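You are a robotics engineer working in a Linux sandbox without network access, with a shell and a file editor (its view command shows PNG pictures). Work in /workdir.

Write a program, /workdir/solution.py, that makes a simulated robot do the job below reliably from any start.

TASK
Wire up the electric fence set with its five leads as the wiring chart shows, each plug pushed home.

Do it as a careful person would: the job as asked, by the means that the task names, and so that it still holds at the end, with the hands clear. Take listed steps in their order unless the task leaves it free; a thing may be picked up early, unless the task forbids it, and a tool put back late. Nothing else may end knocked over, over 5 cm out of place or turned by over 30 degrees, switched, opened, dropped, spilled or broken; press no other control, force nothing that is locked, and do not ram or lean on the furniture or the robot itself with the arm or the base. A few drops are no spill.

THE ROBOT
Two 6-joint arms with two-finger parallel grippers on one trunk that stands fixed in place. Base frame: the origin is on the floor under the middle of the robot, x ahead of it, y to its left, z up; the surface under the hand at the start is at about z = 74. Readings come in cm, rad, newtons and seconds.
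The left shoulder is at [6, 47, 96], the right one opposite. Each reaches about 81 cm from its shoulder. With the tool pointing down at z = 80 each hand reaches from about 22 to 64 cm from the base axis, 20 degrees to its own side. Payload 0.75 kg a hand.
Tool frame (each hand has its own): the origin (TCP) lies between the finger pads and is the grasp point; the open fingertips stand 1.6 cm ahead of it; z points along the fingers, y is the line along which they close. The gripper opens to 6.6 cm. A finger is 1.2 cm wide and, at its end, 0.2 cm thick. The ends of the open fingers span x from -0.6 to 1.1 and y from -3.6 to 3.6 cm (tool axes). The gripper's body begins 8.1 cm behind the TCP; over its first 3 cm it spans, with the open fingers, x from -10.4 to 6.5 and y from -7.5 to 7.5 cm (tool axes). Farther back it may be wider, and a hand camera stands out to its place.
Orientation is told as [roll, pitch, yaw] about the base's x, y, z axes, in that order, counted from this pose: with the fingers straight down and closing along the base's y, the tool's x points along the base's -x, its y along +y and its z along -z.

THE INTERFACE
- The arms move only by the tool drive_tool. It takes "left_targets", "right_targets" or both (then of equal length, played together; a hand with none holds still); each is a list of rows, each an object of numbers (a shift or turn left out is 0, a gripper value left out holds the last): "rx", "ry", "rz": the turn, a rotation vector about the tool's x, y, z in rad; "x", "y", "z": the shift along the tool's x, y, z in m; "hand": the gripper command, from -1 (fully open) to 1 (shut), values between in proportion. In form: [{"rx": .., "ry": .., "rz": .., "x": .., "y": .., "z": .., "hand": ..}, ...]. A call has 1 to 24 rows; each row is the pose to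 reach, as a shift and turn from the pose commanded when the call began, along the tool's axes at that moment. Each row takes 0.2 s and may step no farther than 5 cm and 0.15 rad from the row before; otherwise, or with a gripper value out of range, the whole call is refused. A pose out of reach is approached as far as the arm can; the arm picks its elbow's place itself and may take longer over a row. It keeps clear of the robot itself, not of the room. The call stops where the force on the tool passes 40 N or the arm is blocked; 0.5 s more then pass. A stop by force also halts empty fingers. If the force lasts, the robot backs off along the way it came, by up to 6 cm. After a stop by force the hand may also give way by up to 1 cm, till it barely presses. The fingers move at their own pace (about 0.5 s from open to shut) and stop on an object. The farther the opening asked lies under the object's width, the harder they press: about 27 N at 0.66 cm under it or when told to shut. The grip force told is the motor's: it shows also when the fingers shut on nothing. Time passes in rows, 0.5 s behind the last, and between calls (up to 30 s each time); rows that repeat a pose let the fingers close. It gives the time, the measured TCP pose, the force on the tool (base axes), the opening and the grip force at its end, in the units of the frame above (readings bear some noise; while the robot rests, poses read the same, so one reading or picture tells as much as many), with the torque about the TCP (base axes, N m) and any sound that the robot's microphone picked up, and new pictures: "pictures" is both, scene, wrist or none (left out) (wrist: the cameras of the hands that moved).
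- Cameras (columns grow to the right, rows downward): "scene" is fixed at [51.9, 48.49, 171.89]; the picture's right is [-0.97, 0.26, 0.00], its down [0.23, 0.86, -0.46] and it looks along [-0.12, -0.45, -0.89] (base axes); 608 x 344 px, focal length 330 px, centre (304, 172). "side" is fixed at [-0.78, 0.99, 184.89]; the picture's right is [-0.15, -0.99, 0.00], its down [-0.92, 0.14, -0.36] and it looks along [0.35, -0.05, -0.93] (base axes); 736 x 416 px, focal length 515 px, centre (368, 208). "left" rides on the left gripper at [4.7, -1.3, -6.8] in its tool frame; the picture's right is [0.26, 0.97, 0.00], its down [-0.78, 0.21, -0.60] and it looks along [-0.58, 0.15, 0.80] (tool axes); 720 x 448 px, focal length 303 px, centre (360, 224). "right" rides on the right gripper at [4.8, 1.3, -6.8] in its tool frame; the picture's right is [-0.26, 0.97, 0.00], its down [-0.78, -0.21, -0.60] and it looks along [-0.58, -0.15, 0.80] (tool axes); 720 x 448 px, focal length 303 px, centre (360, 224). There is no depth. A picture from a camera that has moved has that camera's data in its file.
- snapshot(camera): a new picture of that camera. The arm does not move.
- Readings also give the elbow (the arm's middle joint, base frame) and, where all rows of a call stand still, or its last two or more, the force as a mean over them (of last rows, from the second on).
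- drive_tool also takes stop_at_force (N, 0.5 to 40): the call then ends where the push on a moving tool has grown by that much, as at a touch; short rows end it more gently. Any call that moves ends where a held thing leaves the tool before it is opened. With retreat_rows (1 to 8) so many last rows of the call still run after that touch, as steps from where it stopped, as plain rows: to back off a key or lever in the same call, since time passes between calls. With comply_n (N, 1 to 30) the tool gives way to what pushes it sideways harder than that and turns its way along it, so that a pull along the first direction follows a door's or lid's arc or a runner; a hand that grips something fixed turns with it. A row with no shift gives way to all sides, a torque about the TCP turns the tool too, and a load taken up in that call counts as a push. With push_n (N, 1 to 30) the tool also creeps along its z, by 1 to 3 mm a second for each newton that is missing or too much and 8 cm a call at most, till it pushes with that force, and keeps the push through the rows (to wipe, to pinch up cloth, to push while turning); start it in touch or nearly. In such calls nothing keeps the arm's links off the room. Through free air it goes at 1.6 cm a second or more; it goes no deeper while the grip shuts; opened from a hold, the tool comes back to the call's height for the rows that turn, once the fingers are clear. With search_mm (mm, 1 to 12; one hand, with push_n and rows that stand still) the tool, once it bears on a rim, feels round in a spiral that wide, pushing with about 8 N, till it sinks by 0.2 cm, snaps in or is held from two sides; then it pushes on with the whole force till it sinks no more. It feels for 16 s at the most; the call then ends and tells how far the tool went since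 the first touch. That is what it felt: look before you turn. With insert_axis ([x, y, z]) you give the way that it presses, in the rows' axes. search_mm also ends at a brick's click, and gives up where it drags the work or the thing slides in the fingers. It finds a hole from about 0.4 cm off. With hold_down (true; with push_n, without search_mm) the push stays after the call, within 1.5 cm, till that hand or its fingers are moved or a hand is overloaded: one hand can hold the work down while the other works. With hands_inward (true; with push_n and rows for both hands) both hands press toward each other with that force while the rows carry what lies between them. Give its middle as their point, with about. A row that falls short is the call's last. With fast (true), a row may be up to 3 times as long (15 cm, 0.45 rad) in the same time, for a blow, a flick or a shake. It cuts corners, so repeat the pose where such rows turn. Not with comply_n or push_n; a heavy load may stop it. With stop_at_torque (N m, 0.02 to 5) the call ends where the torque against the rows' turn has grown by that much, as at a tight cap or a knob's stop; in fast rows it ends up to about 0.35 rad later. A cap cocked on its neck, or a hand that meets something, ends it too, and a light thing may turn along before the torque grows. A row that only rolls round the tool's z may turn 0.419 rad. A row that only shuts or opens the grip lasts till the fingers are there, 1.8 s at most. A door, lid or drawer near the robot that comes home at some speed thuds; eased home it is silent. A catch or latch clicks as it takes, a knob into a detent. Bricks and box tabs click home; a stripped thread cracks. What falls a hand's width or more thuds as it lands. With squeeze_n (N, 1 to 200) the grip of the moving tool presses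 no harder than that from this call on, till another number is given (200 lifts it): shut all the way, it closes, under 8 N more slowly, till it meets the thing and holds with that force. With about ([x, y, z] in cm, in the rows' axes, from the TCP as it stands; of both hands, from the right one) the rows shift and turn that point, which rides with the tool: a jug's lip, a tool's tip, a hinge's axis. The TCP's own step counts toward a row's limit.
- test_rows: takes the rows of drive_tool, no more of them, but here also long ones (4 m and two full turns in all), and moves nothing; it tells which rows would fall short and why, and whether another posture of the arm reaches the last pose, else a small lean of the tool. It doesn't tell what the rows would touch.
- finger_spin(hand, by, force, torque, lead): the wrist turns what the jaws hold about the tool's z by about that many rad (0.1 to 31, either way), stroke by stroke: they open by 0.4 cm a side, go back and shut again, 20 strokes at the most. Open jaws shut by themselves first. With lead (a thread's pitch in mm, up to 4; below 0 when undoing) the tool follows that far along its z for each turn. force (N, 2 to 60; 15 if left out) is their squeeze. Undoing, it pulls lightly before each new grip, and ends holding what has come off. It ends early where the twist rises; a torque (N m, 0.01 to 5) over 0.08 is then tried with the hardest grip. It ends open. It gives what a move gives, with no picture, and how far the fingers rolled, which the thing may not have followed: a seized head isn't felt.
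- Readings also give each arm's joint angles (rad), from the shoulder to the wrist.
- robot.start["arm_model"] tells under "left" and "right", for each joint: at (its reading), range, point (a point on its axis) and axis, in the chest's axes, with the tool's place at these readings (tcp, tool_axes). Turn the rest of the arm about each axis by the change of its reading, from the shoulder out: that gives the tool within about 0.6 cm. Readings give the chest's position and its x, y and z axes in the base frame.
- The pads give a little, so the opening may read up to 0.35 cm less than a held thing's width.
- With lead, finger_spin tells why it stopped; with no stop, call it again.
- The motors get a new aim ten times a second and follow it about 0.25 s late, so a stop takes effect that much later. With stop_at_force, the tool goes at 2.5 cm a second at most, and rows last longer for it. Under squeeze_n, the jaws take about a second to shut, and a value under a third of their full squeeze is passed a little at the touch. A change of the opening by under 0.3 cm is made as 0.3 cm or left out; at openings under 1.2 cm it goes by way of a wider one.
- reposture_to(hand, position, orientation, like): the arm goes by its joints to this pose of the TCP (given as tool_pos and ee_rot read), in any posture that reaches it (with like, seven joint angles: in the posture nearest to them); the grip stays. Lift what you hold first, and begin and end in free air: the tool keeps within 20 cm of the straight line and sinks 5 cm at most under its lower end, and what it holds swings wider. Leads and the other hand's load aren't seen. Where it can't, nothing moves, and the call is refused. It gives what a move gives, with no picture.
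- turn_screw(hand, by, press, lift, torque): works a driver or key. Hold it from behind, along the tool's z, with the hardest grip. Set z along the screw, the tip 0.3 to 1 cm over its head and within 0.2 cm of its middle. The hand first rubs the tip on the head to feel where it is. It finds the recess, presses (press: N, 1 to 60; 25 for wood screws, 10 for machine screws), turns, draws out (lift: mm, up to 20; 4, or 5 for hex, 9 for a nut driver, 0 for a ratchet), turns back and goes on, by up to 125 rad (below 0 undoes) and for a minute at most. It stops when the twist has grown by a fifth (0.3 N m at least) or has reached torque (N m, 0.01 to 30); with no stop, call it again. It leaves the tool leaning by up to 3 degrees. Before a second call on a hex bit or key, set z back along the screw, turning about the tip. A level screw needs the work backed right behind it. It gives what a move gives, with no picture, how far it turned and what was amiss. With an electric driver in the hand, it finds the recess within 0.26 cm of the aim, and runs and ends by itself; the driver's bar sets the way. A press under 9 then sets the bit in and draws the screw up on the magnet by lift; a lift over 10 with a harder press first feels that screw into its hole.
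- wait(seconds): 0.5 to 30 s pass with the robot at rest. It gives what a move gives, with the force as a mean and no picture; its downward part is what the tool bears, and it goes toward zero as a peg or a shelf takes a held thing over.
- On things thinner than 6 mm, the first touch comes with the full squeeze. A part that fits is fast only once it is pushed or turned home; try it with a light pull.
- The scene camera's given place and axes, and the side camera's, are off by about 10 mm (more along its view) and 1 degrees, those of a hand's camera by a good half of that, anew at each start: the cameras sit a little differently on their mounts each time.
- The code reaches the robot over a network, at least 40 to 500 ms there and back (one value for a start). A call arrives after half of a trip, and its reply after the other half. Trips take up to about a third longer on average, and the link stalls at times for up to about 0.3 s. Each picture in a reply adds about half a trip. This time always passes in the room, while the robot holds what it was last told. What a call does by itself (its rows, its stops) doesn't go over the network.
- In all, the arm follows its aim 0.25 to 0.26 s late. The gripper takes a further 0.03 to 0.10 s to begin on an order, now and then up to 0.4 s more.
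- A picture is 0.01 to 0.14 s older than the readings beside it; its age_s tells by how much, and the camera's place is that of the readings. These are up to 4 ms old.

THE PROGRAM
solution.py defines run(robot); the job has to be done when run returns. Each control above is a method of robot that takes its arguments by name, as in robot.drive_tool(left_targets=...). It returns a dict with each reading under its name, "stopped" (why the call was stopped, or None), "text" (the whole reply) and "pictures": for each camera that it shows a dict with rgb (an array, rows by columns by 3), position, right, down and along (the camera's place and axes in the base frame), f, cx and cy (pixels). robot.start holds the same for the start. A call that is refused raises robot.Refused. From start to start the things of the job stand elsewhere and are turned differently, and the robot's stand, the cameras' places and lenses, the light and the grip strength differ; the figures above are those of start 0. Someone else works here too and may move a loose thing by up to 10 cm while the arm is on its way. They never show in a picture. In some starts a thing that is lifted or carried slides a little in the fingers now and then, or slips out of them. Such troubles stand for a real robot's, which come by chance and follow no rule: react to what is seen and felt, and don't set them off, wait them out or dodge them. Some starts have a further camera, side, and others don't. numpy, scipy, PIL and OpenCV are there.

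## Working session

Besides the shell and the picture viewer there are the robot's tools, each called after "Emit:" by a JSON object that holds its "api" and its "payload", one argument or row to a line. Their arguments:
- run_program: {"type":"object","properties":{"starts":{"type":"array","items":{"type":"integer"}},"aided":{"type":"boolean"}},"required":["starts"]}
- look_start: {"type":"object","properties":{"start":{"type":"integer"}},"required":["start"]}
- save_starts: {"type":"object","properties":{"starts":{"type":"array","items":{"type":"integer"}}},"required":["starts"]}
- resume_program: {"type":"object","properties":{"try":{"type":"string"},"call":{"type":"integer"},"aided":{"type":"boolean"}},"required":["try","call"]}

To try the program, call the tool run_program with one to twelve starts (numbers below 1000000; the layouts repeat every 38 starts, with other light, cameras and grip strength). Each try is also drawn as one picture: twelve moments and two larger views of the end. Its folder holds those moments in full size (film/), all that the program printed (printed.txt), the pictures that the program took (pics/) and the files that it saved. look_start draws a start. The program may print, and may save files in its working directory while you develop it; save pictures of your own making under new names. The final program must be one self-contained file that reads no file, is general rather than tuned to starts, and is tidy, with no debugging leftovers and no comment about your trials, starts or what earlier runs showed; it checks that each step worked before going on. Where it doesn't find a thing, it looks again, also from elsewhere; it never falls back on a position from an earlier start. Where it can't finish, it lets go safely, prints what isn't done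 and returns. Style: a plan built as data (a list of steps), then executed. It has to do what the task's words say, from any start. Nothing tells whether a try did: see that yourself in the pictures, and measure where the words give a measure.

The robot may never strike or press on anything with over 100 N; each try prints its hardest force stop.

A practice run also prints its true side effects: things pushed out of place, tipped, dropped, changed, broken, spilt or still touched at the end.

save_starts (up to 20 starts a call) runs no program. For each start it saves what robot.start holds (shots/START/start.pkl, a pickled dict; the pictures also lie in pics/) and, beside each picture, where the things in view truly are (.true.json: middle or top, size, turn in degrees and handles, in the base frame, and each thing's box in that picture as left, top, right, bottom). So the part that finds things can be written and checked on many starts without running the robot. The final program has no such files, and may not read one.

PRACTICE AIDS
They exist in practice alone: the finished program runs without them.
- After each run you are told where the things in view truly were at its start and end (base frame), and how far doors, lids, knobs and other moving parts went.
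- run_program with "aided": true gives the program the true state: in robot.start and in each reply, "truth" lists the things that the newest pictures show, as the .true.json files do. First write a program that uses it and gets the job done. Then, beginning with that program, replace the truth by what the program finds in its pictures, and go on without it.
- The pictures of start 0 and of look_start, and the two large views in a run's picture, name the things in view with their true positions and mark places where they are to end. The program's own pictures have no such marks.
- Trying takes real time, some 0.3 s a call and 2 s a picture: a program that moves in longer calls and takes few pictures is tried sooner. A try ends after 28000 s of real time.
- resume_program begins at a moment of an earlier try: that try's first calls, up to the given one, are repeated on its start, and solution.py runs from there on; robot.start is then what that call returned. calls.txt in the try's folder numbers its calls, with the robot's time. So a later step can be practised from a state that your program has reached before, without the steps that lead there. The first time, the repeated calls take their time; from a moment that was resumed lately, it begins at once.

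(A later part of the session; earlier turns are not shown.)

```bash
cd /workdir && cat src/p1.py src/p3.py src/p4.py
```

```text
"""Wire up the electric fence set: five leads, ten plugs, each pushed home.

Lengths are in cm and angles in rad unless a name says otherwise. Everything is found with the
hand cameras. A plug is picked with the gripper leaning back over its cord, stood upright, lined
up with the socket in the picture, lowered into the hole and pushed until it snaps.
"""
import collections
import itertools
from dataclasses import dataclass, replace

import cv2
import numpy as np
from scipy.optimize import least_squares
from scipy.spatial.transform import Rotation

# ------------------------------------------------------------------------------------- geometry

X_AXIS, Z_AXIS = np.eye(3)[[0, 2]]
FINGERS_DOWN = np.diag([-1.0, 1.0, -1.0])


def norm(v):
    return np.linalg.norm(v, axis=-1)


def unit(v):
    return v / norm(v)[..., None]


def dot(a, b):
    return (a * b).sum(-1, keepdims=True)


def rotation(vector):
    return Rotation.from_rotvec(vector).as_matrix()


def rotation_vector(matrix):
    return Rotation.from_matrix(matrix).as_rotvec()


def grid(*spans):
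    """All combinations of the given values, one a row."""
    return np.array(list(itertools.product(*spans)), float)


def about(axis, angle):
    """Rotation matrices about the coordinate axis 0, 1 or 2, for any array of angles."""
    i, j = (axis + 1) % 3, (axis + 2) % 3
    matrix = np.zeros(np.shape(angle) + (3, 3))
    matrix[..., axis, axis] = 1
    matrix[..., i, i] = matrix[..., j, j] = np.cos(angle)
    matrix[..., j, i] = np.sin(angle)
    matrix[..., i, j] = -np.sin(angle)
    return matrix


def turn_onto(a, b):
    """The shortest rotation that takes the direction a to the direction b."""
    axis = np.cross(a, b)
    return rotation(axis / (norm(axis) + 1e-12) * np.arctan2(norm(axis), a @ b))


def heading(angle):
    return np.stack([np.cos(angle), np.sin(angle), np.zeros_like(angle)], -1)


def facing(yaw_degrees, pitch_degrees):
    return about(2, np.radians(yaw_degrees)) @ about(1, np.radians(pitch_degrees)) @ FINGERS_DOWN


# ----------------------------------------------------------------------------------- kinematics

UPPER_ARM, ELBOW_BEND, FOREARM, HAND = np.hypot(30, 6), np.arctan2(6, 30), 30.0, 20.0
SHOULDER = {"left": np.array([6.0, 47, 96]), "right": np.array([6.0, -47, 96])}
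JOINT_SIGN = {"left": np.array([-1, 1, 1, -1, 1, -1]), "right": np.ones(6)}
# The wrist is kept bent to one side, since the arm cannot be steered through a straight wrist.
JOINT_LOW = np.array([-3.054, -1.815, 0.035, -3.054, 0.14, -3.054])
JOINT_HIGH = np.array([3.054, 1.222, 3.107, 3.054, 2.199, 3.054])
JOINT_PLAY = np.array([3, 18.5, 8, 3, 4, 0.5]) * 1e-3  # how far friction holds a joint back
JOINT_STIFFNESS = np.array([146, 205, 300, 40, 85, 14])  # N m for each rad that it is held back


def forward(side, joints):
    """The tool's place and axes, and the elbow's place, for any array of postures."""
    q = np.moveaxis(joints * JOINT_SIGN[side], -1, 0)
    waist = about(2, q[0])
    elbow = SHOULDER[side] + UPPER_ARM * (waist @ about(1, q[1] + ELBOW_BEND))[..., 2]
    forearm = waist @ about(1, q[1] + q[2])
    axes = forearm @ about(2, q[3]) @ about(1, q[4]) @ about(2, q[5])
    return elbow + FOREARM * forearm[..., 2] + HAND * axes[..., 2], axes, elbow


def inverse(side, place, axes):
    """The postures for any array of tool poses; NaN where one is too far."""
    wrist = place - HAND * axes[..., 2] - SHOULDER[side]
    span = norm(wrist)
    span = np.where((span > 12) & (span < UPPER_ARM + FOREARM - 0.05), span, np.nan)
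    slope = np.arctan2(norm(wrist[..., :2]), wrist[..., 2])
    waist = np.arctan2(wrist[..., 1], wrist[..., 0])
    upper = slope - np.arccos((UPPER_ARM**2 + span**2 - FOREARM**2) / (2 * UPPER_ARM * span))
    lower = slope + np.arccos((FOREARM**2 + span**2 - UPPER_ARM**2) / (2 * FOREARM * span))
    rest = np.swapaxes(about(2, waist) @ about(1, lower), -1, -2) @ axes
    joints = [waist, upper - ELBOW_BEND, lower - upper + ELBOW_BEND,
              np.arctan2(rest[..., 1, 2], rest[..., 0, 2]),
              np.arccos(np.clip(rest[..., 2, 2], -1, 1)),
              np.arctan2(rest[..., 2, 1], -rest[..., 2, 0])]
    return np.stack(np.broadcast_arrays(*joints), -1) * JOINT_SIGN[side]


def strides(side, postures):
    """How far the tool shifts and turns from each posture to the next."""
    places, axes, _ = forward(side, np.array(postures))
    turns = rotation_vector(axes[1:] @ np.swapaxes(axes[:-1], 1, 2))
    return norm(np.diff(places, axis=0)), norm(turns)


def wrist_turn(one, other):
    """How far the wrist's joints turn between postures; very far for an impossible one."""
    return np.nan_to_num(abs(one - other)[..., 3:].sum(-1), nan=1e4)


def jacobian(side, joints, point=np.zeros(3)):
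    """How a point of the tool shifts, and how the tool turns, with each joint."""
    place, axes, _ = forward(side, joints + 1e-5 * np.eye(7, 6))
    spot = place + axes @ point
    return np.hstack([spot[:6] - spot[6], rotation_vector(axes[:6] @ axes[6].T)]).T / 1e-5


def swing(side, start, end, count=24):
    """Postures from start to end: the tool point goes straight, the wrist joints turn evenly."""
    share = np.linspace(0, 1, count + 1)[:, None]
    first, last = forward(side, np.array([start, end]))[0]
    wanted, joints = first + share * (last - first), start + share * (end - start)
    for _ in range(8):
        place = forward(side, joints[:, None] + 1e-4 * np.eye(4, 6) * [[1], [1], [1], [0]])[0]
        slope = (place[:, :3] - place[:, 3:]) / 1e-4
        normal = slope @ np.swapaxes(slope, 1, 2) + 4 * np.eye(3)
        step = np.linalg.solve(normal, slope @ (wanted - place[:, 3])[..., None])[..., 0]
        joints[:, :3] += np.clip(step, -0.25, 0.25)
    return joints


# ------------------------------------------------------------------------------------- one arm

FULL_OPENING = 6.6
TOUCH = 9.5  # the upward force in N that tells a touch from the joints' friction


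class Trouble(Exception):
    """A step did not work; the message says what was seen or felt."""


class Arm:
    """An arm with its camera. Poses are true ones: the readings, corrected by what was seen."""

    def __init__(self, robot, side):
        self.robot, self.side = robot, side
        self.snaps = 0  # how many snaps were heard during this arm's moves
        self.calibration = Calibration(np.zeros(6), None, None)
        self.read(robot.start)
        self.aim = self.joints  # the commanded posture
        picture = robot.start["pictures"][side]
        axes = Rotation.from_matrix([picture[way] for way in ("right", "down", "along")]).inv()
        self.calibration.camera = (np.array(picture["position"]) - self.place) @ self.axes
        self.calibration.camera_axes = self.axes.T @ axes.as_matrix()

    def read(self, reply):
        self.reply = reply
        self.opening = reply[self.side + "_gripper_width"]
        self.force = np.array(reply[self.side + "_wrist_force"], float)
        # The tool's pose is told more finely than the joints are.
        joints = np.delete(np.array(reply[self.side + "_joint angles"], float), 2)
        place, axes, _ = forward(self.side, joints)
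        turn = Rotation.from_euler("xyz", reply[self.side + "_ee_rot"]).as_matrix()
        self.readings = joints + self.joint_step(joints, reply[self.side + "_tool_pos"] - place,
                                                 rotation_vector(turn @ FINGERS_DOWN @ axes.T))
        self.joints = self.readings + self.calibration.offsets
        self.place, self.axes, _ = forward(self.side, self.joints)

    def adopt(self, calibration):
        self.aim = self.aim + calibration.offsets - self.calibration.offsets
        self.calibration = calibration
        self.read(self.reply)

    @property
    def holds_plug(self):
        return 1.0 < self.opening < 1.5 and self.reply[self.side + "_finger_force"] > 5

    def locate(self, point):
        """Where a point of the tool is."""
        return self.place + self.axes @ point

    def posture(self, place, axes):
        return inverse(self.side, np.asarray(place, float), axes)

    def leeway(self, joints):
        """How far the joints are from their nearest limit; negative for an impossible posture."""
        joints = joints - self.calibration.offsets
        return np.nan_to_num(np.minimum(joints - JOINT_LOW, JOINT_HIGH - joints).min(-1), nan=-1.0)

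    def joint_step(self, joints, shift, turn, point=np.zeros(3)):
        """The small change of posture that shifts a tool point and turns the tool as asked."""
        weight = np.array([50, 50, 50, 250, 250, 250])
        slope = weight[:, None] * jacobian(self.side, joints, point)
        return np.linalg.solve(slope.T @ slope + 400 * np.eye(6),
                               slope.T @ (weight * np.r_[shift, turn]))

    def send(self, postures, opening=None, picture=False, **options):
        """Commands postures, one a row. Tells whether all of them were carried out."""
        postures = [self.aim, *postures]
        shifts, turns = strides(self.side, postures)
        parts = 1 + np.maximum(shifts / 4.6, turns / 0.14).astype(int)
        postures = np.vstack([np.linspace(start, end, count + 1)[1:]
                              for start, end, count in zip(postures, postures[1:], parts)])
        for first in range(0, len(postures), 24):
            chunk = postures[first:first + 24]
            origin, frame, _ = forward(self.side, self.aim - self.calibration.offsets)
            places, axes, _ = forward(self.side, chunk - self.calibration.offsets)
            moves = np.hstack([(places - origin) @ frame / 100, rotation_vector(frame.T @ axes)])
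            rows = [dict(zip(("x", "y", "z", "rx", "ry", "rz"), move)) for move in moves.tolist()]
            if opening is not None:
                rows = [dict(row, hand=1 - 2 * opening / FULL_OPENING) for row in rows]
            wanted = "wrist" if picture and first + 24 >= len(postures) else "none"
            try:
                self.read(self.robot.drive_tool(**{self.side + "_targets": rows}, pictures=wanted,
                                                **options))
            except self.robot.Refused as refusal:
                raise Trouble(f"the {self.side} arm refused a move: {refusal}") from refusal
            self.snaps += "snap" in self.reply["text"].partition("heard:")[2]
            self.aim = chunk[-1]
            log_call(self, len(rows), options)  #D
            if self.reply["stopped"] or "out of reach" in self.reply["text"]:
                self.aim = self.joints
                return False
        return True

    def follow(self, path, pace=3.0, settle=0, **options):
        """Goes along a fine path of postures, leading each joint by its play.

        pace is the largest step of a row. What a joint lags beyond its play at the end is the
        arm's sag, and is left out of the next move.
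        """
        start, lead, rows = self.joints, self.aim - self.joints, []
        (shifts, turns), steps = strides(self.side, path), abs(np.diff(path, axis=0))
        size = np.max([shifts / pace, turns / 0.11, steps.max(1) / 0.16], 0)
        along = np.r_[0, np.cumsum(size + 1e-9)]
        marks = np.linspace(0, along[-1], int(along[-1]) + 2)
        knots = np.array([np.interp(marks, along, joint) for joint in np.transpose(path)]).T
        for before, knot in zip(knots, knots[1:]):
            lead = np.where(abs(knot - before) > 7e-4, np.sign(knot - before) * JOINT_PLAY, lead)
            rows.append(knot + lead)
        if not self.send(rows + rows[-1:] * settle, **options):
            return False
        moved = self.joints - start
        lag = np.where(abs(moved) > 0.004, np.sign(moved), self.aim - self.joints)
        lag = np.clip(lag, -JOINT_PLAY, JOINT_PLAY)
        self.aim = self.joints + np.where(steps.sum(0) > 0.03, lead, lag)
        return True

    def line(self, place, axes=None, start=None):
        """Postures along a straight, evenly turning way of the tool."""
        joints = self.joints if start is None else start
        origin, frame, _ = forward(self.side, joints)
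        turn = np.zeros(3) if axes is None else rotation_vector(axes @ frame.T)
        count = 2 + int(norm(place - origin) / 0.7 + norm(turn) / 0.04)
        path = [joints]
        for share in np.linspace(0, 1, count + 1)[1:]:
            here, now, _ = forward(self.side, path[-1])
            shift = origin + share * (place - origin) - here
            rest = rotation_vector(rotation(share * turn) @ frame @ now.T)
            path.append(path[-1] + self.joint_step(path[-1], shift, rest))

    def move(self, place, axes=None, within=np.inf, **options):
        """Goes straight to a pose, and makes up for it if it ends farther off than within."""
        for _ in range(3):
            if not self.follow(self.line(place, axes), **options):
                return False
            if norm(self.place - place) < within:
                break
        return True

    def nudge(self, point, shift, **options):
        """One small step of a tool point, with hardly any turn."""
        step = self.joint_step(self.joints, shift, np.zeros(3), point)
        return self.follow([self.joints, self.joints + step], **options)

    def grip(self, opening, rows=3, **options):
        """Sets the fingers; a stop by force halts them, so the order may have to be repeated."""
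        return any(self.send([self.aim] * rows, opening, **options) for _ in range(3))

    def lead_for(self, force, point=np.zeros(3)):
        """How far the command has to lead the joints for a point of the tool to give a force."""
        return force @ jacobian(self.side, self.joints, point)[:3] / 100 / JOINT_STIFFNESS

    def relax(self):
        """Takes the command back till the arm presses on nothing."""
        self.send([self.joints])
        for _ in range(2):
            if self.force[2] > TOUCH:
                self.send([self.joints + self.lead_for((self.force[2] - 4) * Z_AXIS)] * 2)
                self.aim = self.joints

    def push_down(self, point, line, axes, enough):
        """Pushes a point of the tool down the plumb line through a place, till enough() says so.

        The tool is kept at the given axes. Where it sticks, the push grows and rocks a little.
        """
        newtons, trim, stuck = 0, np.zeros(6), False
        for step in range(40):
            here = self.locate(point)
            fix = self.joint_step(self.joints, (line - here) * [1, 1, 0],
                                  rotation_vector(axes @ self.axes.T), point)
            down = self.joint_step(self.joints, -Z_AXIS, np.zeros(3), point)
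            if not stuck:
                trim += 0.3 * fix
            elif newtons > 4:
                trim += 0.3 * self.lead_for(self.force * [1, 1, 0], point)
            goal = (self.joints + fix + trim + JOINT_PLAY * np.clip(down / 0.01, -1, 1)
                    + (0.1 if stuck else 0.25) * down + self.lead_for(-newtons * Z_AXIS, point))
            rock = self.lead_for(5 * heading(step * np.pi / 3), point)
            rows = np.outer((1, 1, 0, -1, -1, 0, 0) if newtons else (0, 0), rock) + goal
            done = self.send(rows)
            log("     push", newtons, "off", (self.locate(point) - line) * 10, "rot", np.degrees(rotation_vector(axes @ self.axes.T)))  #D
            if not done or enough() or newtons >= 30:
                break
            stuck = (here - self.locate(point))[2] < 0.08
            newtons += 2 * stuck

    def feel_down(self):
        """Feels round for a hole under what the hand holds."""
        self.send([self.aim] * 3, push_n=9, search_mm=3, insert_axis=(-self.axes[2]).tolist())
        self.aim = self.joints
        self.relax()

    def view(self, faint=5.0):
        """What the hand camera sees now."""
        if self.side not in self.reply.get("pictures", {}):
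            self.send([self.aim], picture=True)
        return View(self.reply["pictures"][self.side], self, faint)


# ------------------------------------------------------------------------------------- planning

PICK_OPENING, SNUG_OPENING, LOOK_OPENING = 2.8, 1.9, 1.3
GRIP_POINT = np.array([FINGER_MIDDLE, 0, 1.15])  # where a plug's axis is to cross the fingers
GRIP_BACK = 1.4  # how far behind the plug's front it is to cross them
CAMERA, SIGHT = np.array([4.7, 0, -6.8]), np.array([-0.28, 0, 0.96])  # a free line of sight
OUTWARD = {"left": 1, "right": -1}
BLOCKED = 1000.0  # the cost of what cannot be done

GRIPPER = np.vstack([
    grid((-3, 3), np.linspace(-7.5, 7.5, 7), (-8.1, -10)),   # rails
    grid((-10.9, -8.6, -6.3), (-2.2, 0, 2.2), (-9.4, -13)),  # motor
    grid((4.7, 6.6), (-3.3, 0, 3.3), (-6, -8)),              # camera
    grid((-2.6, 2.6), (-3.8, 3.8), (-4.4,)),                 # roots of the fingers
    grid((-3, 3), (-3, 3), (-14, -18, -23)),                 # wrist
])
FINGERTIPS = grid((-0.1, 0.75), (-1.7, 1.7), (FINGER_END,))


@dataclass
class Grasp:
    """A way to take a plug: the angle from the fingers to the pin and the roll round the pin.

    Both may be arrays, for many grasps at once.
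    """
    angle: float
    roll: float = 0.0
    cost: float = 0.0

    def down(self, plug):
        """The way across the plug along which the fingers go over it."""
        level = unit(np.cross(plug.axis, Z_AXIS) + 1e-9 * X_AXIS)
        roll = np.asarray(self.roll)[..., None]
        return np.cos(roll) * np.cross(plug.axis, level) - np.sin(roll) * level

    def pose(self, plug):
        """The tool's place and axes: the plug deep in the fingers, but these above its floor."""
        angle, down = np.asarray(self.angle)[..., None], self.down(plug)
        x = np.sin(angle) * plug.axis - np.cos(angle) * down
        z = np.cos(angle) * plug.axis + np.sin(angle) * down
        axes = np.stack([x, np.cross(z, x), z], -1)
        place = plug.at(-GRIP_BACK) - axes @ GRIP_POINT
        lowest = place[..., 2:] + (axes[..., 2, :] @ FINGERTIPS.T).min(-1, keepdims=True)
        lift = np.maximum(0, plug.floor + 0.03 - lowest) / np.maximum(-down[..., 2:], 0.2)
        return place - lift * down, axes

    def hover(self, plug):
        place, axes = self.pose(plug)
        return place - 3.5 * axes[..., 2] + 1.5 * Z_AXIS, axes

    def held(self, plug):
        """The plug in the tool's frame."""
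        place, axes = self.pose(plug)
        return Plug((plug.front - place) @ axes, plug.axis @ axes)


LEVELLING = Grasp(np.radians(51))
USUAL_HOLD = Grasp(np.radians(55)).held(Plug(np.zeros(3), X_AXIS))


def grip_back(held):
    """How far behind its front a held plug crosses the fingers."""
    return (held.front[0] - FINGER_MIDDLE) / held.axis[0]


def good_hold(held, slack=0.0):
    """Whether a plug lies in the fingers so that it can be seen and pushed home."""
    angle, back = np.degrees(np.arctan2(held.axis[0], held.axis[2])), grip_back(held)
    return (held.merit > 0.25 and 42 - 5 * slack < angle < 63 + 5 * slack
            and 0.85 - 0.6 * slack < back < 2 + 0.3 * slack
            and held.at(-back)[2] < 1.45 + 0.2 * slack and held.tip[0] < 4.3 + 0.2 * slack)


def upright_axes(arm, held):
    """The tool's axes, near the present ones, at which the held plug points straight down."""
    return turn_onto(arm.axes @ held.axis, -Z_AXIS) @ arm.axes


class Room:
    """What the arms must keep clear of, and ways around it."""

    def __init__(self, board=NOMINAL_BOARD):
        self.sockets = dict(zip(SOCKET_NAMES, socket_row(board)))
        self.low, self.high = socket_row(board).min(0), socket_row(board).max(0)
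        self.taken = set()  # the sockets with a plug in them

    def obstacles(self):
        far, low, high = 500, self.low, self.high
        boxes = [((-far, -far, 0), (far, far, TABLE)),
                 ((-far, -far, 0), (17.3, far, 85)),           # the robot's stand
                 ((high[0] + 8, -far, 0), (far, far, 102)),    # chart and solar panel
                 (low - [5.2, 5, 9], high + [5.2, 5, -5]),     # the board
                 (low - [3.7, 3.2, 9], high + [3.7, 3.2, 0])]  # the boxes
        boxes += [(self.sockets[name] - 0.8, self.sockets[name] + [0.8, 0.8, 5])
                  for name in self.taken]
        return np.array(boxes, float)

    def distance(self, points, skip_table=False):
        """The least distance of a set of points from the obstacles; negative inside one."""
        boxes = self.obstacles()[int(skip_table):]
        out = np.maximum(boxes[:, 0] - points[..., None, :], points[..., None, :] - boxes[:, 1])
        return (norm(np.maximum(out, 0)) + np.minimum(out.max(-1), 0)).min((-1, -2))

    def clearance(self, arm, joints, extra=None):
        place, axes, elbow = forward(arm.side, joints)
        shape = GRIPPER if extra is None else np.vstack([GRIPPER, extra])
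        points = place[..., None, :] + shape @ np.swapaxes(axes, -1, -2)
        wrist = place - HAND * axes[..., 2]
        forearm = np.stack([wrist + share * (elbow - wrist) for share in (0, 0.3, 0.6)], -2)
        return np.minimum(self.distance(points), self.distance(forearm) - 3.5)

    def posture_cost(self, arm, joints):
        """High near the joints' limits, a stretched arm and obstacles."""
        room, joints = arm.leeway(joints), np.nan_to_num(joints)
        clearance, elbow = self.clearance(arm, joints), joints[..., 2]
        cost = (8 * np.maximum(0, 0.3 - room) + 6 * np.maximum(0, 0.8 - elbow)
                + 2 * np.maximum(0, 2 - clearance))
        return np.where((room > 0.06) & (clearance > 0.6) & (elbow > 0.33), cost, BLOCKED)

    def viewpoint(self, arm, target, distance, plane=None):
        """A posture that shows a place from above, or from well outside a plane through it."""
        tilts = np.radians(grid(range(-50, 51, 10), range(-30, 41, 10), (0,)))
        axes = rotation(tilts) @ facing(-15 * OUTWARD[arm.side], 4)
        sights = axes @ SIGHT
        places = target - distance * sights - axes @ CAMERA
        postures = arm.posture(places, axes)
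        rays = target - np.linspace(3, distance, 12)[:, None] * sights[:, None]
        costs = self.posture_cost(arm, postures) + 2 * norm(tilts)
        costs += 5 * (self.distance(rays, skip_table=True) < 0)
        costs += BLOCKED * ((places[:, 0] < 24) | (places[:, 2] < TABLE + 9))
        if plane is not None:
            costs += 12 * np.maximum(0, 0.6 - abs(sights @ plane))
        return postures[costs.argmin()], costs.min()

    def upright(self, arm, held, tip):
        """Postures that hold a plug upright with its tip at a place, and their costs."""
        yaws = np.arange(-42, 43, 7)
        axes = facing(0, -55)
        axes = about(2, np.radians(yaws)) @ turn_onto(axes @ held.axis, -Z_AXIS) @ axes
        postures = arm.posture(tip - axes @ held.tip, axes)
        return postures, self.posture_cost(arm, postures) + (yaws / 28) ** 2

    def insertions(self, arm, held, socket):
        """Postures for the first look at a socket, and the costs of plugging in from them."""
        postures, costs = self.upright(arm, held, socket + [-5.5, 0, 2.5])
        seated, last_costs = self.upright(arm, held, socket - [0, 0, 1.5])
        wrist_flips = wrist_turn(postures, seated) > 2
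        return postures, np.maximum(costs, last_costs) + BLOCKED * wrist_flips

    def onward_cost(self, arm, postures, socket):
        """The cost of plugging in what is held in each of these postures."""
        ends, costs = self.insertions(arm, USUAL_HOLD, socket)
        return (costs + 0.25 * wrist_turn(postures[:, None], ends)).min(1)

    def grasp(self, arm, plug, socket=None):
        """The best grasp of a plug: for plugging it into socket or, with none, for moving it."""
        angles = (55, 60) if socket is not None else (80, 90, 70, 60, 100, 110, 120)
        rolls = np.r_[0, np.outer((5, 10, 15, 22, 30, 45, 60, 80, 100), (1, -1)).ravel()]
        angle, roll = np.radians(grid(angles, rolls)).T
        grasps = Grasp(angle, roll)
        place, axes = grasps.pose(plug)
        postures = np.array([arm.posture(place, axes), arm.posture(*grasps.hover(plug))])
        costs = self.posture_cost(arm, postures).max(0) + 2 * abs(angle - angle[0]) + abs(roll)
        costs += BLOCKED * (wrist_turn(*postures) > 1.5)
        shallow = norm(place + axes @ GRIP_POINT - plug.at(-GRIP_BACK))
        costs += 12 * np.maximum(0, shallow - 0.12) + BLOCKED * (shallow > 0.5)
        tips = place[:, None] + FINGERTIPS @ np.swapaxes(axes, 1, 2)
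        costs += 5 * np.maximum(0, 0.6 - self.distance(tips, skip_table=True))
        if socket is not None:
            costs += self.onward_cost(arm, postures[0], socket)
        best = costs.argmin()
        return Grasp(angle[best], roll[best], costs[best])

    def way(self, arm, goal, held=None, tether=None):
        """A clear path to a posture: straight there if that is free, otherwise higher up.

        tether is the place at which the held plug's cord is fast, and the cord's length.
        """
        extra = FINGERTIPS if held is None else np.vstack([FINGERTIPS, held.tip, held.rear])
        ends = np.array([arm.joints, goal])
        needed = min(2.0, self.clearance(arm, ends, extra).min() - 0.25)
        places, best = forward(arm.side, ends)[0], (-np.inf, None)
        for height in (0, 82, 86, 90, 95, 102):
            first, last = (arm.line(np.r_[place[:2], max(place[2], height)], start=joints)
                           for place, joints in zip(places, ends))
            path = np.vstack([first, swing(arm.side, first[-1], last[-1]), last[::-1]])
            room = arm.leeway(path).min() - min(0.03, arm.leeway(ends).min() - 0.01)
            slack = min(self.clearance(arm, path, extra).min() - needed, 20 * room)
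            if tether is not None:
                place, axes, _ = forward(arm.side, path)
                span = norm(place + axes @ held.rear - tether[0])
                slack = min(slack, max(tether[1], span[0], span[-1]) + 0.3 - span.max())
            if slack >= 0:
                return path
            best = max(best, (slack, path), key=lambda entry: entry[0])
        if best[0] + needed < min(0.3, needed):
            raise Trouble("no clear way for the arm")
        return best[1]
```

```bash
cd /workdir && cat src/p2.py
```

```text
# ------------------------------------------------------------------- pictures and outline fitting


@dataclass
class Calibration:
    """The joints' true angles less their readings, and the camera's pose in the tool's frame."""
    offsets: np.ndarray
    camera: np.ndarray
    camera_axes: np.ndarray

    def corrected(self, by):
        """With six more offsets, and the camera turned round the fingertips by three angles."""
        turn, tips = rotation(by[6:]), np.array([FINGER_MIDDLE, 0, FINGER_END])
        return Calibration(self.offsets + by[:6], tips + turn @ (self.camera - tips),
                           turn @ self.camera_axes)


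class View:
    """One picture of a hand camera. faint is the gradient at which an edge counts half."""

    def __init__(self, picture, arm, faint):
        self.arm, self.readings, self.opening = arm, arm.readings, arm.opening
        self.focal = picture["f"]
        self.centre = np.array([picture["cx"], picture["cy"]]) - 0.5
        self.image = cv2.GaussianBlur(picture["rgb"].astype(np.float32), (0, 0), 0.7)
        self.size = np.array(self.image.shape[1::-1])
        self.faint, self.edge_maps = faint, {}
        self.locate(arm.calibration)

    def locate(self, calibration):
        """Places the picture in the base frame."""
        joints = self.readings + calibration.offsets
        self.tool_place, self.tool_axes, _ = forward(self.arm.side, joints)
        self.place = self.tool_place + self.tool_axes @ calibration.camera
        self.axes = self.tool_axes @ calibration.camera_axes
        return self

    def project(self, points):
        local = (points - self.place) @ self.axes
        return local[..., :2] / np.maximum(local[..., 2:], 0.5) * self.focal + self.centre

    def inside(self, pixels):
        return ((pixels >= 1) & (pixels <= self.size - 2)).all(-1)

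    @staticmethod
    def sample(image, pixels):
        flat = pixels.reshape(-1, pixels.shape[-2], 2).astype(np.float32)
        values = cv2.remap(image, flat[..., 0], flat[..., 1], cv2.INTER_LINEAR,
                           borderMode=cv2.BORDER_REPLICATE)
        return values.reshape(pixels.shape[:-1] + image.shape[2:])

    def plan_view(self, height, low, high, step):
        """The picture as a map of a level plane: colours, their places, and which are in view."""
        x, y = np.meshgrid(np.arange(low[0], high[0], step), np.arange(low[1], high[1], step),
                           indexing="ij")
        places = np.dstack([x, y, np.full(x.shape, height)])
        pixels = self.project(places)
        free = self.sample(self.past_fingers(), pixels) > 0
        return self.sample(self.image, pixels), places, self.inside(pixels) & free

    def past_fingers(self):
        """A mask of the pixels that the fingers leave free."""
        mask = np.ones(self.image.shape[:2], np.uint8)
        for side in (-1, 1):
            corners = finger_corners(self.opening, side, (0, 5.5))
            pixels = self.project(self.tool_place + corners @ self.tool_axes.T)
            cv2.fillConvexPoly(mask, cv2.convexHull(pixels.astype(np.int32)), 0)
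        return cv2.erode(mask, np.ones((5, 5)))

    def outline(self, points, tangents):
        """Pixels and normals of outline points."""
        pixels = self.project(points)
        along = unit(self.project(points + 0.01 * tangents) - pixels + 1e-9)
        return pixels, np.stack([along[..., 1], -along[..., 0]], -1)

    def support(self, outline, blur=0.7):
        """For each outline point, how well an edge of its direction shows there (-1 to 1)."""
        if blur not in self.edge_maps:
            gx, gy = (cv2.Sobel(self.image, -1, *order) / 8 for order in ((1, 0), (0, 1)))
            xx, xy, yy = (gx * gx).sum(2), (gx * gy).sum(2), (gy * gy).sum(2)
            doubled = np.dstack([xx - yy, 2 * xy]) / (xx + yy + self.faint**2)[..., None]
            self.edge_maps[blur] = cv2.GaussianBlur(doubled, (0, 0), blur)
        pixels, normals = self.outline(*outline)
        found, nx, ny = self.sample(self.edge_maps[blur], pixels), normals[..., 0], normals[..., 1]
        agreement = found[..., 0] * (nx * nx - ny * ny) + found[..., 1] * 2 * nx * ny
        return agreement * self.inside(pixels)

    def nearest_edges(self, pixels, normals, reach):
        """Offset and strength of the best edge across each outline point."""
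        offsets = np.arange(-reach - 1, reach + 1.01, 0.25)
        profile = self.sample(self.image, pixels[:, None] + offsets[:, None] * normals[:, None])
        strength, offsets = norm(profile[:, 4:] - profile[:, :-4]), offsets[2:-2]
        middle = strength[:, 1:-1]
        peak = (middle >= strength[:, 2:]) & (middle > strength[:, :-2])
        merit = np.sqrt(middle) * peak * np.exp(-0.5 * (offsets[1:-1] / reach) ** 2)
        rows, best = np.arange(len(pixels)), np.clip(merit.argmax(1) + 1, 2, len(offsets) - 3)
        before, top, after = (strength[rows, best + k] for k in (-2, 0, 2))
        fine = np.clip(0.5 * (before - after) / np.minimum(before - 2 * top + after, -1e-3), -1, 1)
        return offsets[best] + 0.5 * fine, top * (merit.max(1) > 0) * self.inside(pixels)


def search_outline(views, model, spread, count=500, seed=0):
    """Coarse search for the parameters at which model(parameters, view) lies on edges."""
    random, spread = np.random.default_rng(seed), np.array(spread)
    trials = random.normal(0, 1, (3 * count, len(spread))) * spread
    trials[0] = 0
    for blur in (3, 2, 2, 1.5, 1, 1, 0.7):
        merit = np.mean([view.support(model(trials, view), blur).mean(-1) for view in views], 0)
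        merit -= 0.004 * ((trials / spread) ** 2).sum(1)
        best = trials[np.argsort(-merit)[:count // 20]]
        one, other = best[random.integers(len(best), size=(2, count))]
        trials = (best.repeat(20, 0) + 0.5 * (one - other) * random.random((count, 1))
                  + random.normal(0, 0.02, one.shape) * spread)
        trials[0] = best[0]
    return trials[0]


def fit_outline(views, model, start, spread, reaches=(4, 3, 2, 2, 1.5, 1.5)):
    """Robust fit of a model's outline to the edges near it. Gives parameters and their support."""
    values, prior = np.array(start, float), 1 / np.array(spread) ** 2
    for reach in reaches:
        offsets, strengths, slopes = [], [], []
        for view in views:
            points, tangents = model(values + 1e-4 * np.eye(len(values) + 1, len(values)), view)
            pixels, normals = view.outline(points[-1], tangents[-1])
            offset, strength = view.nearest_edges(pixels, normals, reach)
            offsets.append(offset)
            strengths.append(strength / (1.25 * view.faint))
            slopes.append(((view.project(points[:-1]) - pixels) * normals).sum(-1).T / 1e-4)
        offset, strength, slope = map(np.concatenate, (offsets, strengths, slopes))
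        step = np.zeros(len(values))
        for power in (1, 1, 2, 2, 2, 2):
            miss = (offset - slope @ step) / (reach / 4)
            weight = strength**2 / (strength**2 + 1) / (1 + miss**2) ** power / 0.4**2
            step = np.linalg.solve(slope.T @ (weight[:, None] * slope) + np.diag(prior),
                                   slope.T @ (weight * offset) - prior * values)
        values = values + step
    return values, np.mean([view.support(model(values[None], view)).mean() for view in views])


# ------------------------------------------------------------------------------ camera and fingers

FINGER_END, FINGER_MIDDLE, FINGER_HALF_WIDTH = 1.6, 0.25, 0.48  # tool z and x of a fingertip


def finger_corners(opening, side, depths):
    """The corners of one finger's cross-sections at some depths behind its tip (tool axes)."""
    depth, outer, edge = grid(depths, (0, 1), (1, -1)).T
    out = opening / 2 - 0.02 + np.where(outer, 0.26 + 0.44 * depth, 0.05 * depth)
    return np.column_stack([FINGER_MIDDLE + edge * (FINGER_HALF_WIDTH + 0.21 * depth), side * out,
                            FINGER_END - depth])


def finger_outline(shift, view):
    """The outline of both fingertips for a camera that sits off by shift (tool axes)."""
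    camera = (view.place - view.tool_place) @ view.tool_axes
    edges = []
    for side in (-1, 1):
        corners = finger_corners(view.opening, side, (0, 3))
        inner_face_shows = side * camera[1] < 0 or view.opening > 5
        pairs = ((2, 6), (0, 1), (1, 5)) if inner_face_shows else ((2, 6),)
        edges += [(corners[i], corners[j] - corners[i]) for i, j in pairs]
    share = np.linspace(0.08, 0.92, 14)[:, None]
    points = np.vstack([start + share * run for start, run in edges])
    tangents = np.vstack([np.tile(run, (len(share), 1)) for _, run in edges]) @ view.tool_axes.T
    points = view.tool_place + (points - shift[:, None]) @ view.tool_axes.T
    return points, np.broadcast_to(tangents, points.shape)


def find_camera_mount(views):
    """Where the camera truly sits, from the fingertips at several openings, and the support."""
    spread = (0.45, 0.35, 0.55)
    return fit_outline(views, finger_outline, search_outline(views, finger_outline, spread), spread)


# ------------------------------------------------------------------------------------ the board

TABLE, SOCKET_TOP = 74.0, 80.22
RING_RADIUS, HOLE_RADIUS = 1.11, 0.366
# The sockets from the robot's left to its right: name, distance along the row, and the warmth
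# (red less blue, over their sum) of the box that carries it.
SOCKETS = [
    ("PAINEL SOL", 0.0, 0.05),
    ("BATERIA 12 V", 10.5, 0.05),
    ("REGULADOR SOL", 21.3, -0.45),
    ("REGULADOR BAT", 26.5, -0.45),
    ("REGULADOR CARGA", 31.7, -0.45),
    ("ELETRIFICADOR 12 V", 40.8, 0.7),
    ("ELETRIFICADOR CERCA", 47.5, 0.7),
    ("ELETRIFICADOR TERRA", 53.2, 0.7),
    ("TESTE CERCA", 64.0, 0.12),
    ("TESTE TERRA", 70.0, 0.12),
]
SOCKET_NAMES, ROW, BOX_WARMTH = (np.array(column) for column in zip(*SOCKETS))
NOMINAL_BOARD = np.array([55.0, 27, 0])  # only for keeping clear of it till it has been seen


def socket_row(board):
    """The sockets' places for a board at (x, y of the first socket, turn)."""
    return np.array([board[0], board[1], SOCKET_TOP]) + np.outer(ROW, heading(board[2] - np.pi / 2))


def find_dark_dots(view, height, low, high):
    """Places and merits of what looks like a socket's hole on a level plane, the best first."""
    colours, places, seen = view.plan_view(height, low, high, 0.1)
    grey = cv2.GaussianBlur((colours.min(2) + colours.mean(2)) / 2, (0, 0), 0.8)
    reach = norm(np.moveaxis(np.mgrid[-12:13, -12:13], 0, -1))
    ring = ((reach > 6.5) & (reach < 8.5)).astype(np.uint8)
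    darkest, brightest = cv2.erode(grey, ring), cv2.dilate(grey, ring)
    merit = (darkest - grey - 0.5 * (brightest - darkest)) / (brightest + 30) * seen
    peaks = np.argwhere((merit == cv2.dilate(merit, np.ones((15, 15)))) & (merit > 0.06))
    peaks = tuple(peaks[np.argsort(-merit[tuple(peaks.T)])[:16]].T)
    return places[peaks], merit[peaks]


def colour_around(view, centres, radius):
    """The median colour on a level circle round each centre."""
    circle = radius * heading(np.linspace(0, 2 * np.pi, 16, endpoint=False))
    return np.median(view.sample(view.image, view.project(centres[..., None, :] + circle)), -2)


def identify_sockets(view):
    """Which socket shows at which pixel, from the row's spacing and the boxes' colours."""
    spots, merit = find_dark_dots(view, SOCKET_TOP, (42, -62), (70, 45))
    if len(spots) < 4:
        return {}
    red, _, blue = colour_around(view, spots, 1.6).T
    off_colour = (red - blue) / (red + blue + 20) - BOX_WARMTH[:, None]
    vote = np.minimum(merit / 0.25, 1) * (0.2 + np.exp(-(off_colour / 0.3) ** 2))
    best, found = 3.5, {}
    for a, b in itertools.permutations(spots, 2):
        if a[1] - b[1] < 8 or abs(a[0] - b[0]) > 0.2 * (a[1] - b[1]):
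            continue
        for i, j in itertools.combinations(range(len(ROW)), 2):
            stretch = np.log(norm(a - b) / (ROW[j] - ROW[i]))
            if abs(stretch) > 0.2:
                continue
            miss = norm((a + np.outer((ROW - ROW[i]) / (ROW[j] - ROW[i]), b - a))[:, None] - spots)
            total = (np.exp(-0.5 * (miss / 0.6) ** 2) * vote).max(1).sum() - 20 * stretch**2
            if total > best:
                best = total
                found = {k: view.project(spots[row.argmin()])
                         for k, row in enumerate(miss) if row.min() < 1.1}
    return found


def fit_board(sightings):
    """The board's place and each arm's calibration, from views and the sockets seen in them."""
    arms = list(dict.fromkeys(view.arm for view, _ in sightings))
    errors = np.radians([1, 0.6, 0.8, 2.5, 1.5, 2.5, 0.5, 0.5, 0.5])  # of joints and camera
    spread = np.r_[50, 50, 0.02, np.tile(errors, len(arms))]

    def solution(values):
        return values[:3] + NOMINAL_BOARD, {arm: arm.calibration.corrected(by) for arm, by
                                            in zip(arms, values[3:].reshape(-1, 9))}

    def misses(values):
        board, calibrations = solution(values)
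        row = socket_row(board)
        pixels = [view.locate(calibrations[view.arm]).project(row[list(seen)]) - list(seen.values())
                  for view, seen in sightings]
        return np.r_[values / spread, np.concatenate(pixels).ravel() / 1.2]

    rough = least_squares(misses, np.zeros(len(spread))).x
    fit = least_squares(misses, rough, loss="soft_l1")
    log("   fit: median miss %.2f px, max %.1f" % (np.median(abs(fit.fun[len(spread):])) * 1.2, abs(fit.fun[len(spread):]).max() * 1.2), np.degrees(fit.x[3:]))  #D
    return solution(fit.x)


def ring_outline(centre):
    """The rim of a socket's ring and of its dark hole."""
    angles = np.r_[np.arange(48) / 48, np.arange(24) / 24] * 2 * np.pi
    radius, height = np.repeat([[RING_RADIUS, 0], [HOLE_RADIUS, 0.035]], [48, 24], 0).T[..., None]
    points = centre[..., None, :] + height * Z_AXIS + radius * heading(angles)
    return points, np.broadcast_to(heading(angles + np.pi / 2), points.shape)


def find_ring(view, centre, spread):
    """A socket's centre near the given one, and the merit of the find."""
    def model(shift, _):
        return ring_outline(centre + shift)

    def fitted(start):
        shift, support = fit_outline([view], model, start, spread)
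        hole, ring = (colour_around(view, centre + shift, radius).mean() for radius in (0.15, 0.75))
        log("     ring candidate", centre + shift, "support %.2f dark %.2f" % (support, 1 - hole / (ring + 10)))  #D
        return centre + shift, support * np.clip(2 - 2 * hole / (ring + 10), 0, 1)

    reach = 5 * np.array(spread[:2])
    dots, _ = find_dark_dots(view, centre[2], centre[:2] - reach - 1, centre[:2] + reach + 1)
    starts = [shift for shift in dots - centre if (abs(shift[:2]) < reach).all()][:2]
    starts.append(search_outline([view], model, spread))
    return max(map(fitted, starts), key=lambda result: result[1])


# ------------------------------------------------------------------------------------ the plugs

PIN_LENGTH, PIN_RADIUS, BODY_LENGTH, BODY_RADIUS, BOOT_LENGTH = 2.99, 0.309, 2.585, 0.685, 1.0
DIPS = (0, 0.45, 0.9)  # the slants at which a loose plug is looked for
# hue and its tolerance in degrees, and the least saturation
HUES = {"yellow": (56, 20, 0.22), "blue": (220, 22, 0.3), "red": (1, 14, 0.45),
        "green": (120, 45, 0.25)}


@dataclass
class Plug:
    """front is where the pin leaves the body; axis points to the pin's tip."""
    front: np.ndarray
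    axis: np.ndarray
    merit: float = 0.0
    seen_from: np.ndarray = None

    def at(self, distance):
        return self.front + distance * self.axis

    @property
    def middle(self):
        return self.at(-BODY_LENGTH / 2)

    @property
    def rear(self):
        return self.at(-BODY_LENGTH - BOOT_LENGTH)

    @property
    def tip(self):
        return self.at(PIN_LENGTH)

    @property
    def dip(self):
        return np.arcsin(-self.axis[2])

    @property
    def plane(self):
        """The normal of the plane through the axis and the camera that saw it."""
        return unit(np.cross(self.middle - self.seen_from, self.axis))

    @property
    def floor(self):
        """The height of its lowest point."""
        return min(self.middle[2] - BODY_RADIUS, self.at(PIN_LENGTH - PIN_RADIUS)[2] - PIN_RADIUS)

    def raised(self, by):
        """The same sighting, slid along the line of sight to another height."""
        sight = self.middle - self.seen_from
        return replace(self, front=self.front + sight * by / sight[2])

    def dipped(self, dip):
        """The same plug, turned about its middle to another slant."""
        axis = np.cos(dip) * unit(self.axis * [1, 1, 0]) - np.sin(dip) * Z_AXIS
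        return replace(self, front=self.middle + axis * BODY_LENGTH / 2, axis=axis)

    def settled(self):
        """The same sighting, resting on its ground if it seems to be near it or under it."""
        gap = self.floor - ground_under(self.middle)
        return self.raised(-gap) if gap < 0.4 else self


def ground_under(point):
    """The height of what a loose plug at a point lies on: the table, or the top of a box."""
    return SOCKET_TOP if point[2] > SOCKET_TOP - 0.5 else TABLE


def plug_outline(front, axis, camera):
    """The outline of pin, body and boot as seen from camera, for any array of poses."""
    front, axis = front[..., None, :], axis[..., None, :]
    ahead = dot(camera - front, axis)
    toward = camera - front - ahead * axis
    distance, toward = norm(toward)[..., None], unit(toward)
    across = np.cross(axis, toward)
    boot = np.linspace(0.2, 0.85, 5)
    along = np.r_[np.linspace(0.15, PIN_LENGTH - 0.42, 16),
                  np.linspace(-0.15, 0.15 - BODY_LENGTH, 16),
                  -BODY_LENGTH - boot * BOOT_LENGTH][:, None]
    radius = np.r_[[PIN_RADIUS] * 16, [BODY_RADIUS] * 16, 0.4 - 0.13 * boot][:, None]
    lean = np.minimum(radius / distance, 1)
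    middle = front + along * axis + radius * lean * toward
    parts = [(middle + side * radius * np.sqrt(1 - lean**2) * across, axis + 0 * along)
             for side in (-1, 1)]
    angles = np.linspace(-1, 1, 10)[:, None]
    cos, sin = np.cos(angles), np.sin(angles)
    for at, faces_camera in ((0, ahead > 0), (-BODY_LENGTH, ahead < -BODY_LENGTH)):
        rim = np.where(faces_camera, -toward, toward)
        parts.append((front + at * axis + BODY_RADIUS * (cos * rim + sin * across),
                      cos * across - sin * rim))
    ball = front + (PIN_LENGTH - PIN_RADIUS) * axis
    onward = np.cross(across, unit(camera - ball))
    parts.append((ball + PIN_RADIUS * (sin * across - cos * onward), cos * across + sin * onward))
    return tuple(np.concatenate(part, -2) for part in zip(*parts))


def fit_plug(view, plug, across, spread, seeds=0, above=0.0):
    """A plug's pose near the given one, with its support as merit.

    spread: shift along the axis, across it (the given way) and the third way; tilt both ways.
    above: the height under which the plug is hidden.
    """
    shown = plug_outline(plug.front, plug.axis, view.place)[0][:, 2] > above
    third = unit(np.cross(plug.axis, across))
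    frame = np.array([plug.axis, np.cross(third, plug.axis), third])

    def pose(values):
        return plug.front + values[..., :3] @ frame, unit(plug.axis + values[..., 3:] @ frame[1:])

    def model(values, _):
        return [part[..., shown, :] for part in plug_outline(*pose(values), view.place)]

    starts = [np.zeros(5)] + [search_outline([view], model, spread, seed=k) for k in range(seeds)]
    values, support = max((fit_outline([view], model, start, spread) for start in starts),
                          key=lambda result: result[1])
    return Plug(*pose(values), support, view.place)


def seating_gap(view, hole):
    """How high a plug stands over the ring of its socket, and the support of that reading."""
    points, tangents = plug_outline(hole, -Z_AXIS, view.place)
    shown = points[:, 2] > hole[2] - 0.01
    rim, rim_tangents = (part[:48] for part in ring_outline(hole))
    toward = unit((view.place - hole) * [1, 1, 0])
    free = (rim - hole) @ toward > -0.5
    lifted = np.r_[np.ones(shown.sum()), np.zeros(free.sum())][:, None] * Z_AXIS
    points = np.vstack([points[shown], rim[free]])
    tangents = np.vstack([tangents[shown], rim_tangents[free]])

    def fitted(gap):
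        def model(values, _):
            moved = points + values[..., None, :3] + (gap + values[..., None, 3:]) * lifted
            return moved, np.broadcast_to(tangents, moved.shape)

        spread = (0.15, 0.15, 0.15, 0.25)
        values, support = fit_outline([view], model, search_outline([view], model, spread), spread)
        log("     gap candidate", values[:3], "%.2f support %.2f" % (gap + values[3], support))  #D
        return gap + values[3], support

    return max(map(fitted, np.arange(0, PIN_LENGTH - 0.5, 0.6)), key=lambda result: result[1])


def likeness(colours, seen, colour):
    """How much each pixel looks like a plug's colour, like its grey pin and like its black boot."""
    hue, saturation, value = np.moveaxis(cv2.cvtColor(colours / 255, cv2.COLOR_RGB2HSV), -1, 0)
    wood = seen & (hue > 12) & (hue < 48) & (saturation > 0.15)
    tint, light = (np.median(part[wood]) if wood.any() else 0.5 for part in (saturation, value))
    grey = np.clip((0.8 - saturation / tint) / 0.25, 0, 1)
    black = grey * np.clip((0.7 - value / light) / 0.12, 0, 1)
    if colour == "black":
        return black, grey, black
    middle, tolerance, least = HUES[colour]
    off = abs((hue - middle + 180) % 360 - 180) / tolerance
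    body = np.clip((1 - off) / 0.35, 0, 1) * np.clip((saturation - least) / 0.1 + 0.5, 0, 1)
    return body, grey, black


class PlugFinder:
    """A picture as a map of where plugs of one colour lie on a level floor, within a rectangle."""
    STEP = 0.125

    def __init__(self, view, colour, low, high, floor):
        self.view, self.height = view, floor + BODY_RADIUS
        colours, self.places, seen = view.plan_view(self.height, low - 5, high + 5, self.STEP)
        body, self.grey, self.black = np.float32(likeness(colours, seen, colour)) * seen
        gaps = cv2.getStructuringElement(cv2.MORPH_ELLIPSE, (7, 7))
        self.body, self.seen = cv2.morphologyEx(body, cv2.MORPH_CLOSE, gaps), np.float32(seen)
        self.within = ((self.places[..., :2] >= low) & (self.places[..., :2] <= high)).all(-1)

    def blobs(self):
        """The middles of patches of the colour that are about as large as a plug's body."""
        near, far = (cv2.GaussianBlur(self.body, (0, 0), cm / self.STEP) for cm in (0.45, 1.2))
        blob = near - far
        peaks = (blob == cv2.dilate(blob, np.ones((17, 17)))) & (blob > 0.25) & self.within
        return self.places[peaks][np.argsort(-blob[peaks])[:6]]

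    def colour_merit(self, fronts, axes):
        """How well the colours suit plugs in these poses; 0 where they do not."""
        camera = self.view.place
        sides = unit(np.cross(fronts - camera, axes))

        def mean(image, alongs, acrosses=(0,)):
            along, across = grid(alongs, acrosses).T[..., None]
            rays = fronts[:, None] + along * axes[:, None] + across * sides[:, None] - camera
            spots = camera + rays * (self.height - camera[2]) / np.minimum(rays[..., 2:], -0.1)
            return View.sample(image, (spots - self.places[0, 0])[..., 1::-1] / self.STEP).mean(1)

        length, pin = np.linspace(-2.4, -0.25, 6), np.linspace(0.9, 2.7, 6)
        body = mean(self.body, length, (-0.45, 0, 0.45)) - mean(self.body, length, (-1.2, 1.2))
        metal = mean(self.grey, pin, (-0.15, 0.15)) - mean(self.grey, pin, (-0.9, 0.9))
        cord = mean(self.body, pin) + mean(self.body, (3.6, 4.0))
        boot = mean(self.black, (-3.0, -3.3)) - mean(self.black, (0.4, 0.7))
        ends = 0.4 * metal - 0.25 * cord + 0.3 * boot
        in_view = mean(self.seen, np.linspace(-3, 2, 6), (-0.7, 0.7)) > 0.7
        return (body + ends) * (in_view & (body > 0.45) & (ends > 0.08))

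    def fit(self, plug, spread, least=0.0):
        """The pose near a plug's that suits edges and colours best; edges may be a shadow's.

        least is the colour merit that is granted in any case.
        """
        across, fits = unit(np.cross(plug.middle - self.view.place, plug.axis)), []
        for seeds in (0, 1):
            fit = fit_plug(self.view, plug, across, spread, seeds)
            colours = max(least, self.colour_merit(fit.front[None], fit.axis[None])[0])
            log("     candidate", fit.middle, fit.axis, "dip %.2f colour %.2f support %.2f" % (plug.dip, colours, fit.merit))  #D
            fits.append(replace(fit, merit=fit.merit * colours * (fit.merit > 0.27)))
        return by_merit(fits)[0]

    def readings(self, blob, dip):
        """The best fits of a plug at one slant to a blob, pointing either way."""
        turn, slide, sway = grid(np.radians(range(0, 360, 6)), np.linspace(-0.9, 0.9, 7),
                                 (-0.15, 0, 0.15)).T[..., None]
        ray, axes = blob - self.view.place, np.cos(dip) * heading(turn[:, 0]) - np.sin(dip) * Z_AXIS
        fronts = (blob + ray / ray[2] * rise_at(dip) + (slide + BODY_LENGTH / 2) * axes
                  + sway * unit(np.cross(ray, axes)))
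        merits = self.colour_merit(fronts, axes)
        reversed_ones = np.cos(turn[:, 0] - turn[merits.argmax()]) < 0
        for k in {merits.argmax(), (merits * reversed_ones).argmax()}:
            if merits[k] > 0.75 * merits.max():
                spread = (0.4, 0.3, 0.3 + 1.2 * dip, 0.12, 0.06 + 0.25 * dip)
                plug = self.fit(Plug(fronts[k], axes[k]), spread)
                if plug.merit > 0 and abs(plug.dip - dip) < 0.4:
                    yield replace(plug, merit=plug.merit * (1 - 0.2 * dip))

    def find(self, dips):
        """The plugs in view, the most certain first."""
        return distinct(plug for blob in self.blobs() for dip in dips
                        for plug in self.readings(blob, dip))


def rise_at(dip):
    """How high the cord holds the middle of a slanting plug whose pin rests on the floor."""
    return max(0, 4 * np.sin(dip) - 0.4)


def by_merit(plugs):
    return sorted(plugs, key=lambda plug: -plug.merit)


def distinct(plugs):
    """The most certain of each group of sightings of one plug."""
    kept = []
    for plug in by_merit(plugs):
        if all(norm((plug.middle - other.middle)[:2]) > 4 for other in kept):
            kept.append(plug)
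    return kept
```

```bash
cd /workdir && ls dev && cat dev/sum.sh && cat dev/dv.py | head -80
```

```text
__pycache__
a1.py
a2.py
a3.py
a4.py
a5.py
a6.py
a7.py
a8.py
a9.py
b1.py
b2.py
b3.py
b4.py
b5.py
b6.py
b7.py
base.py
bot.py
build.py
c1.pkl
c1.py
c2.py
c3.py
c4.py
c5.py
c6.py
c7.py
c8.py
c9.py
cal.pkl
crop.py
devlog.py
drag.py
ds.py
ds0.log
ds0.pkl
ds1.pkl
ds2.py
ds_e.py
dv.py
e1.pkl
e1.py
e2.py
exp.py
f1.py
f2.py
f3.py
f4.py
fine.py
g1.py
g2.py
g3.py
g4.py
g5.py
g6.py
g7.py
g8.py
g9.py
h1.py
h2.py
k1.py
k2.py
k3.py
k4.py
k5.npy
k5.py
k6.py
kin.py
lay.py
lev.py
lg.sh
m_scene_0.png
m_scene_1.png
m_scene_2.png
m_scene_3.png
m_scene_4.png
m_side_0.png
m_side_1.png
m_side_2.png
m_side_3.png
m_side_4.png
mkpoints.py
mont.py
names.py
p1.py
pk.py
plan_test.py
plot.py
points.pkl
push_results.txt
r1.py
r2.py
r3.py
res.sh
show.py
strategy.py
sum.sh
t.png
tile.py
tr.py
truth.py
vis0.py
#!/bin/bash
# short summary of a run's log
for d in "$@"; do echo "== $d  home: $(grep -c 'is home\.' $d/log.txt) $(grep -o '^  \[[0-9]*\] t=[0-9]*' $d/log.txt | tail -1)"; awk '/^  \[[0-9]+\]/{n=$1; if ($0 ~ /stopped|left the tool|thud/ && $0 !~ /it sank and bears/) print n, substr($0, index($0,"stopped"),110)} /^plug in/{w=$3" "$4" "$5} /^   gap/{if ($2>0.1||$4<0.45||$6==0) print n,w,$1,$2,$4,$6} /^Could not|^NOT|CRASH|Error/{print n, $0}' $d/log.txt | sed "s/Could not plug in the//" | cut -c1-140; done
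import sys; sys.path.insert(0,'/workdir/dev'); sys.path.insert(0,'/workdir')
import numpy as np, cv2, glob, pickle, types, time
from devlog import load; from tile import tile
def module(*parts):
    m=types.ModuleType('S'); sys.modules['S']=m; src=''.join(open(f'/workdir/src/{p}.py').read() for p in parts)
    m.log_call=lambda *a:None; m.log=lambda *a:None; exec(compile(src,'S','exec'),m.__dict__); return m
def getarm(S,d,h=None):
    if isinstance(d,str): d=load(d)
    h=h or d['side']; a=S.Arm(types.SimpleNamespace(start=d),h)
    a.adopt(S.Calibration(*d['cal'])); return a
def getview(S,d,**k): return getarm(S,d,**k).view()
def draw(v,pts,box=None,k=3,pad=20):
    U=np.vstack([v.project(np.reshape(p,(-1,3))) for p in pts])
    if box is None: box=[max(0,int(U[:,0].min())-pad),max(0,int(U[:,1].min())-pad),max(30,int(U[:,0].max())+pad),max(30,int(U[:,1].max())+pad)]
    im=cv2.resize(v.image.astype(np.uint8)[box[1]:box[3],box[0]:box[2]],None,fx=k,fy=k,interpolation=cv2.INTER_CUBIC)
    for u in U: cv2.circle(im,tuple(np.round(((u-box[:2]+0.5)*k-0.5)*4).astype(int).tolist()),5,(255,0,255),-1,cv2.LINE_AA,2)
    return im
```

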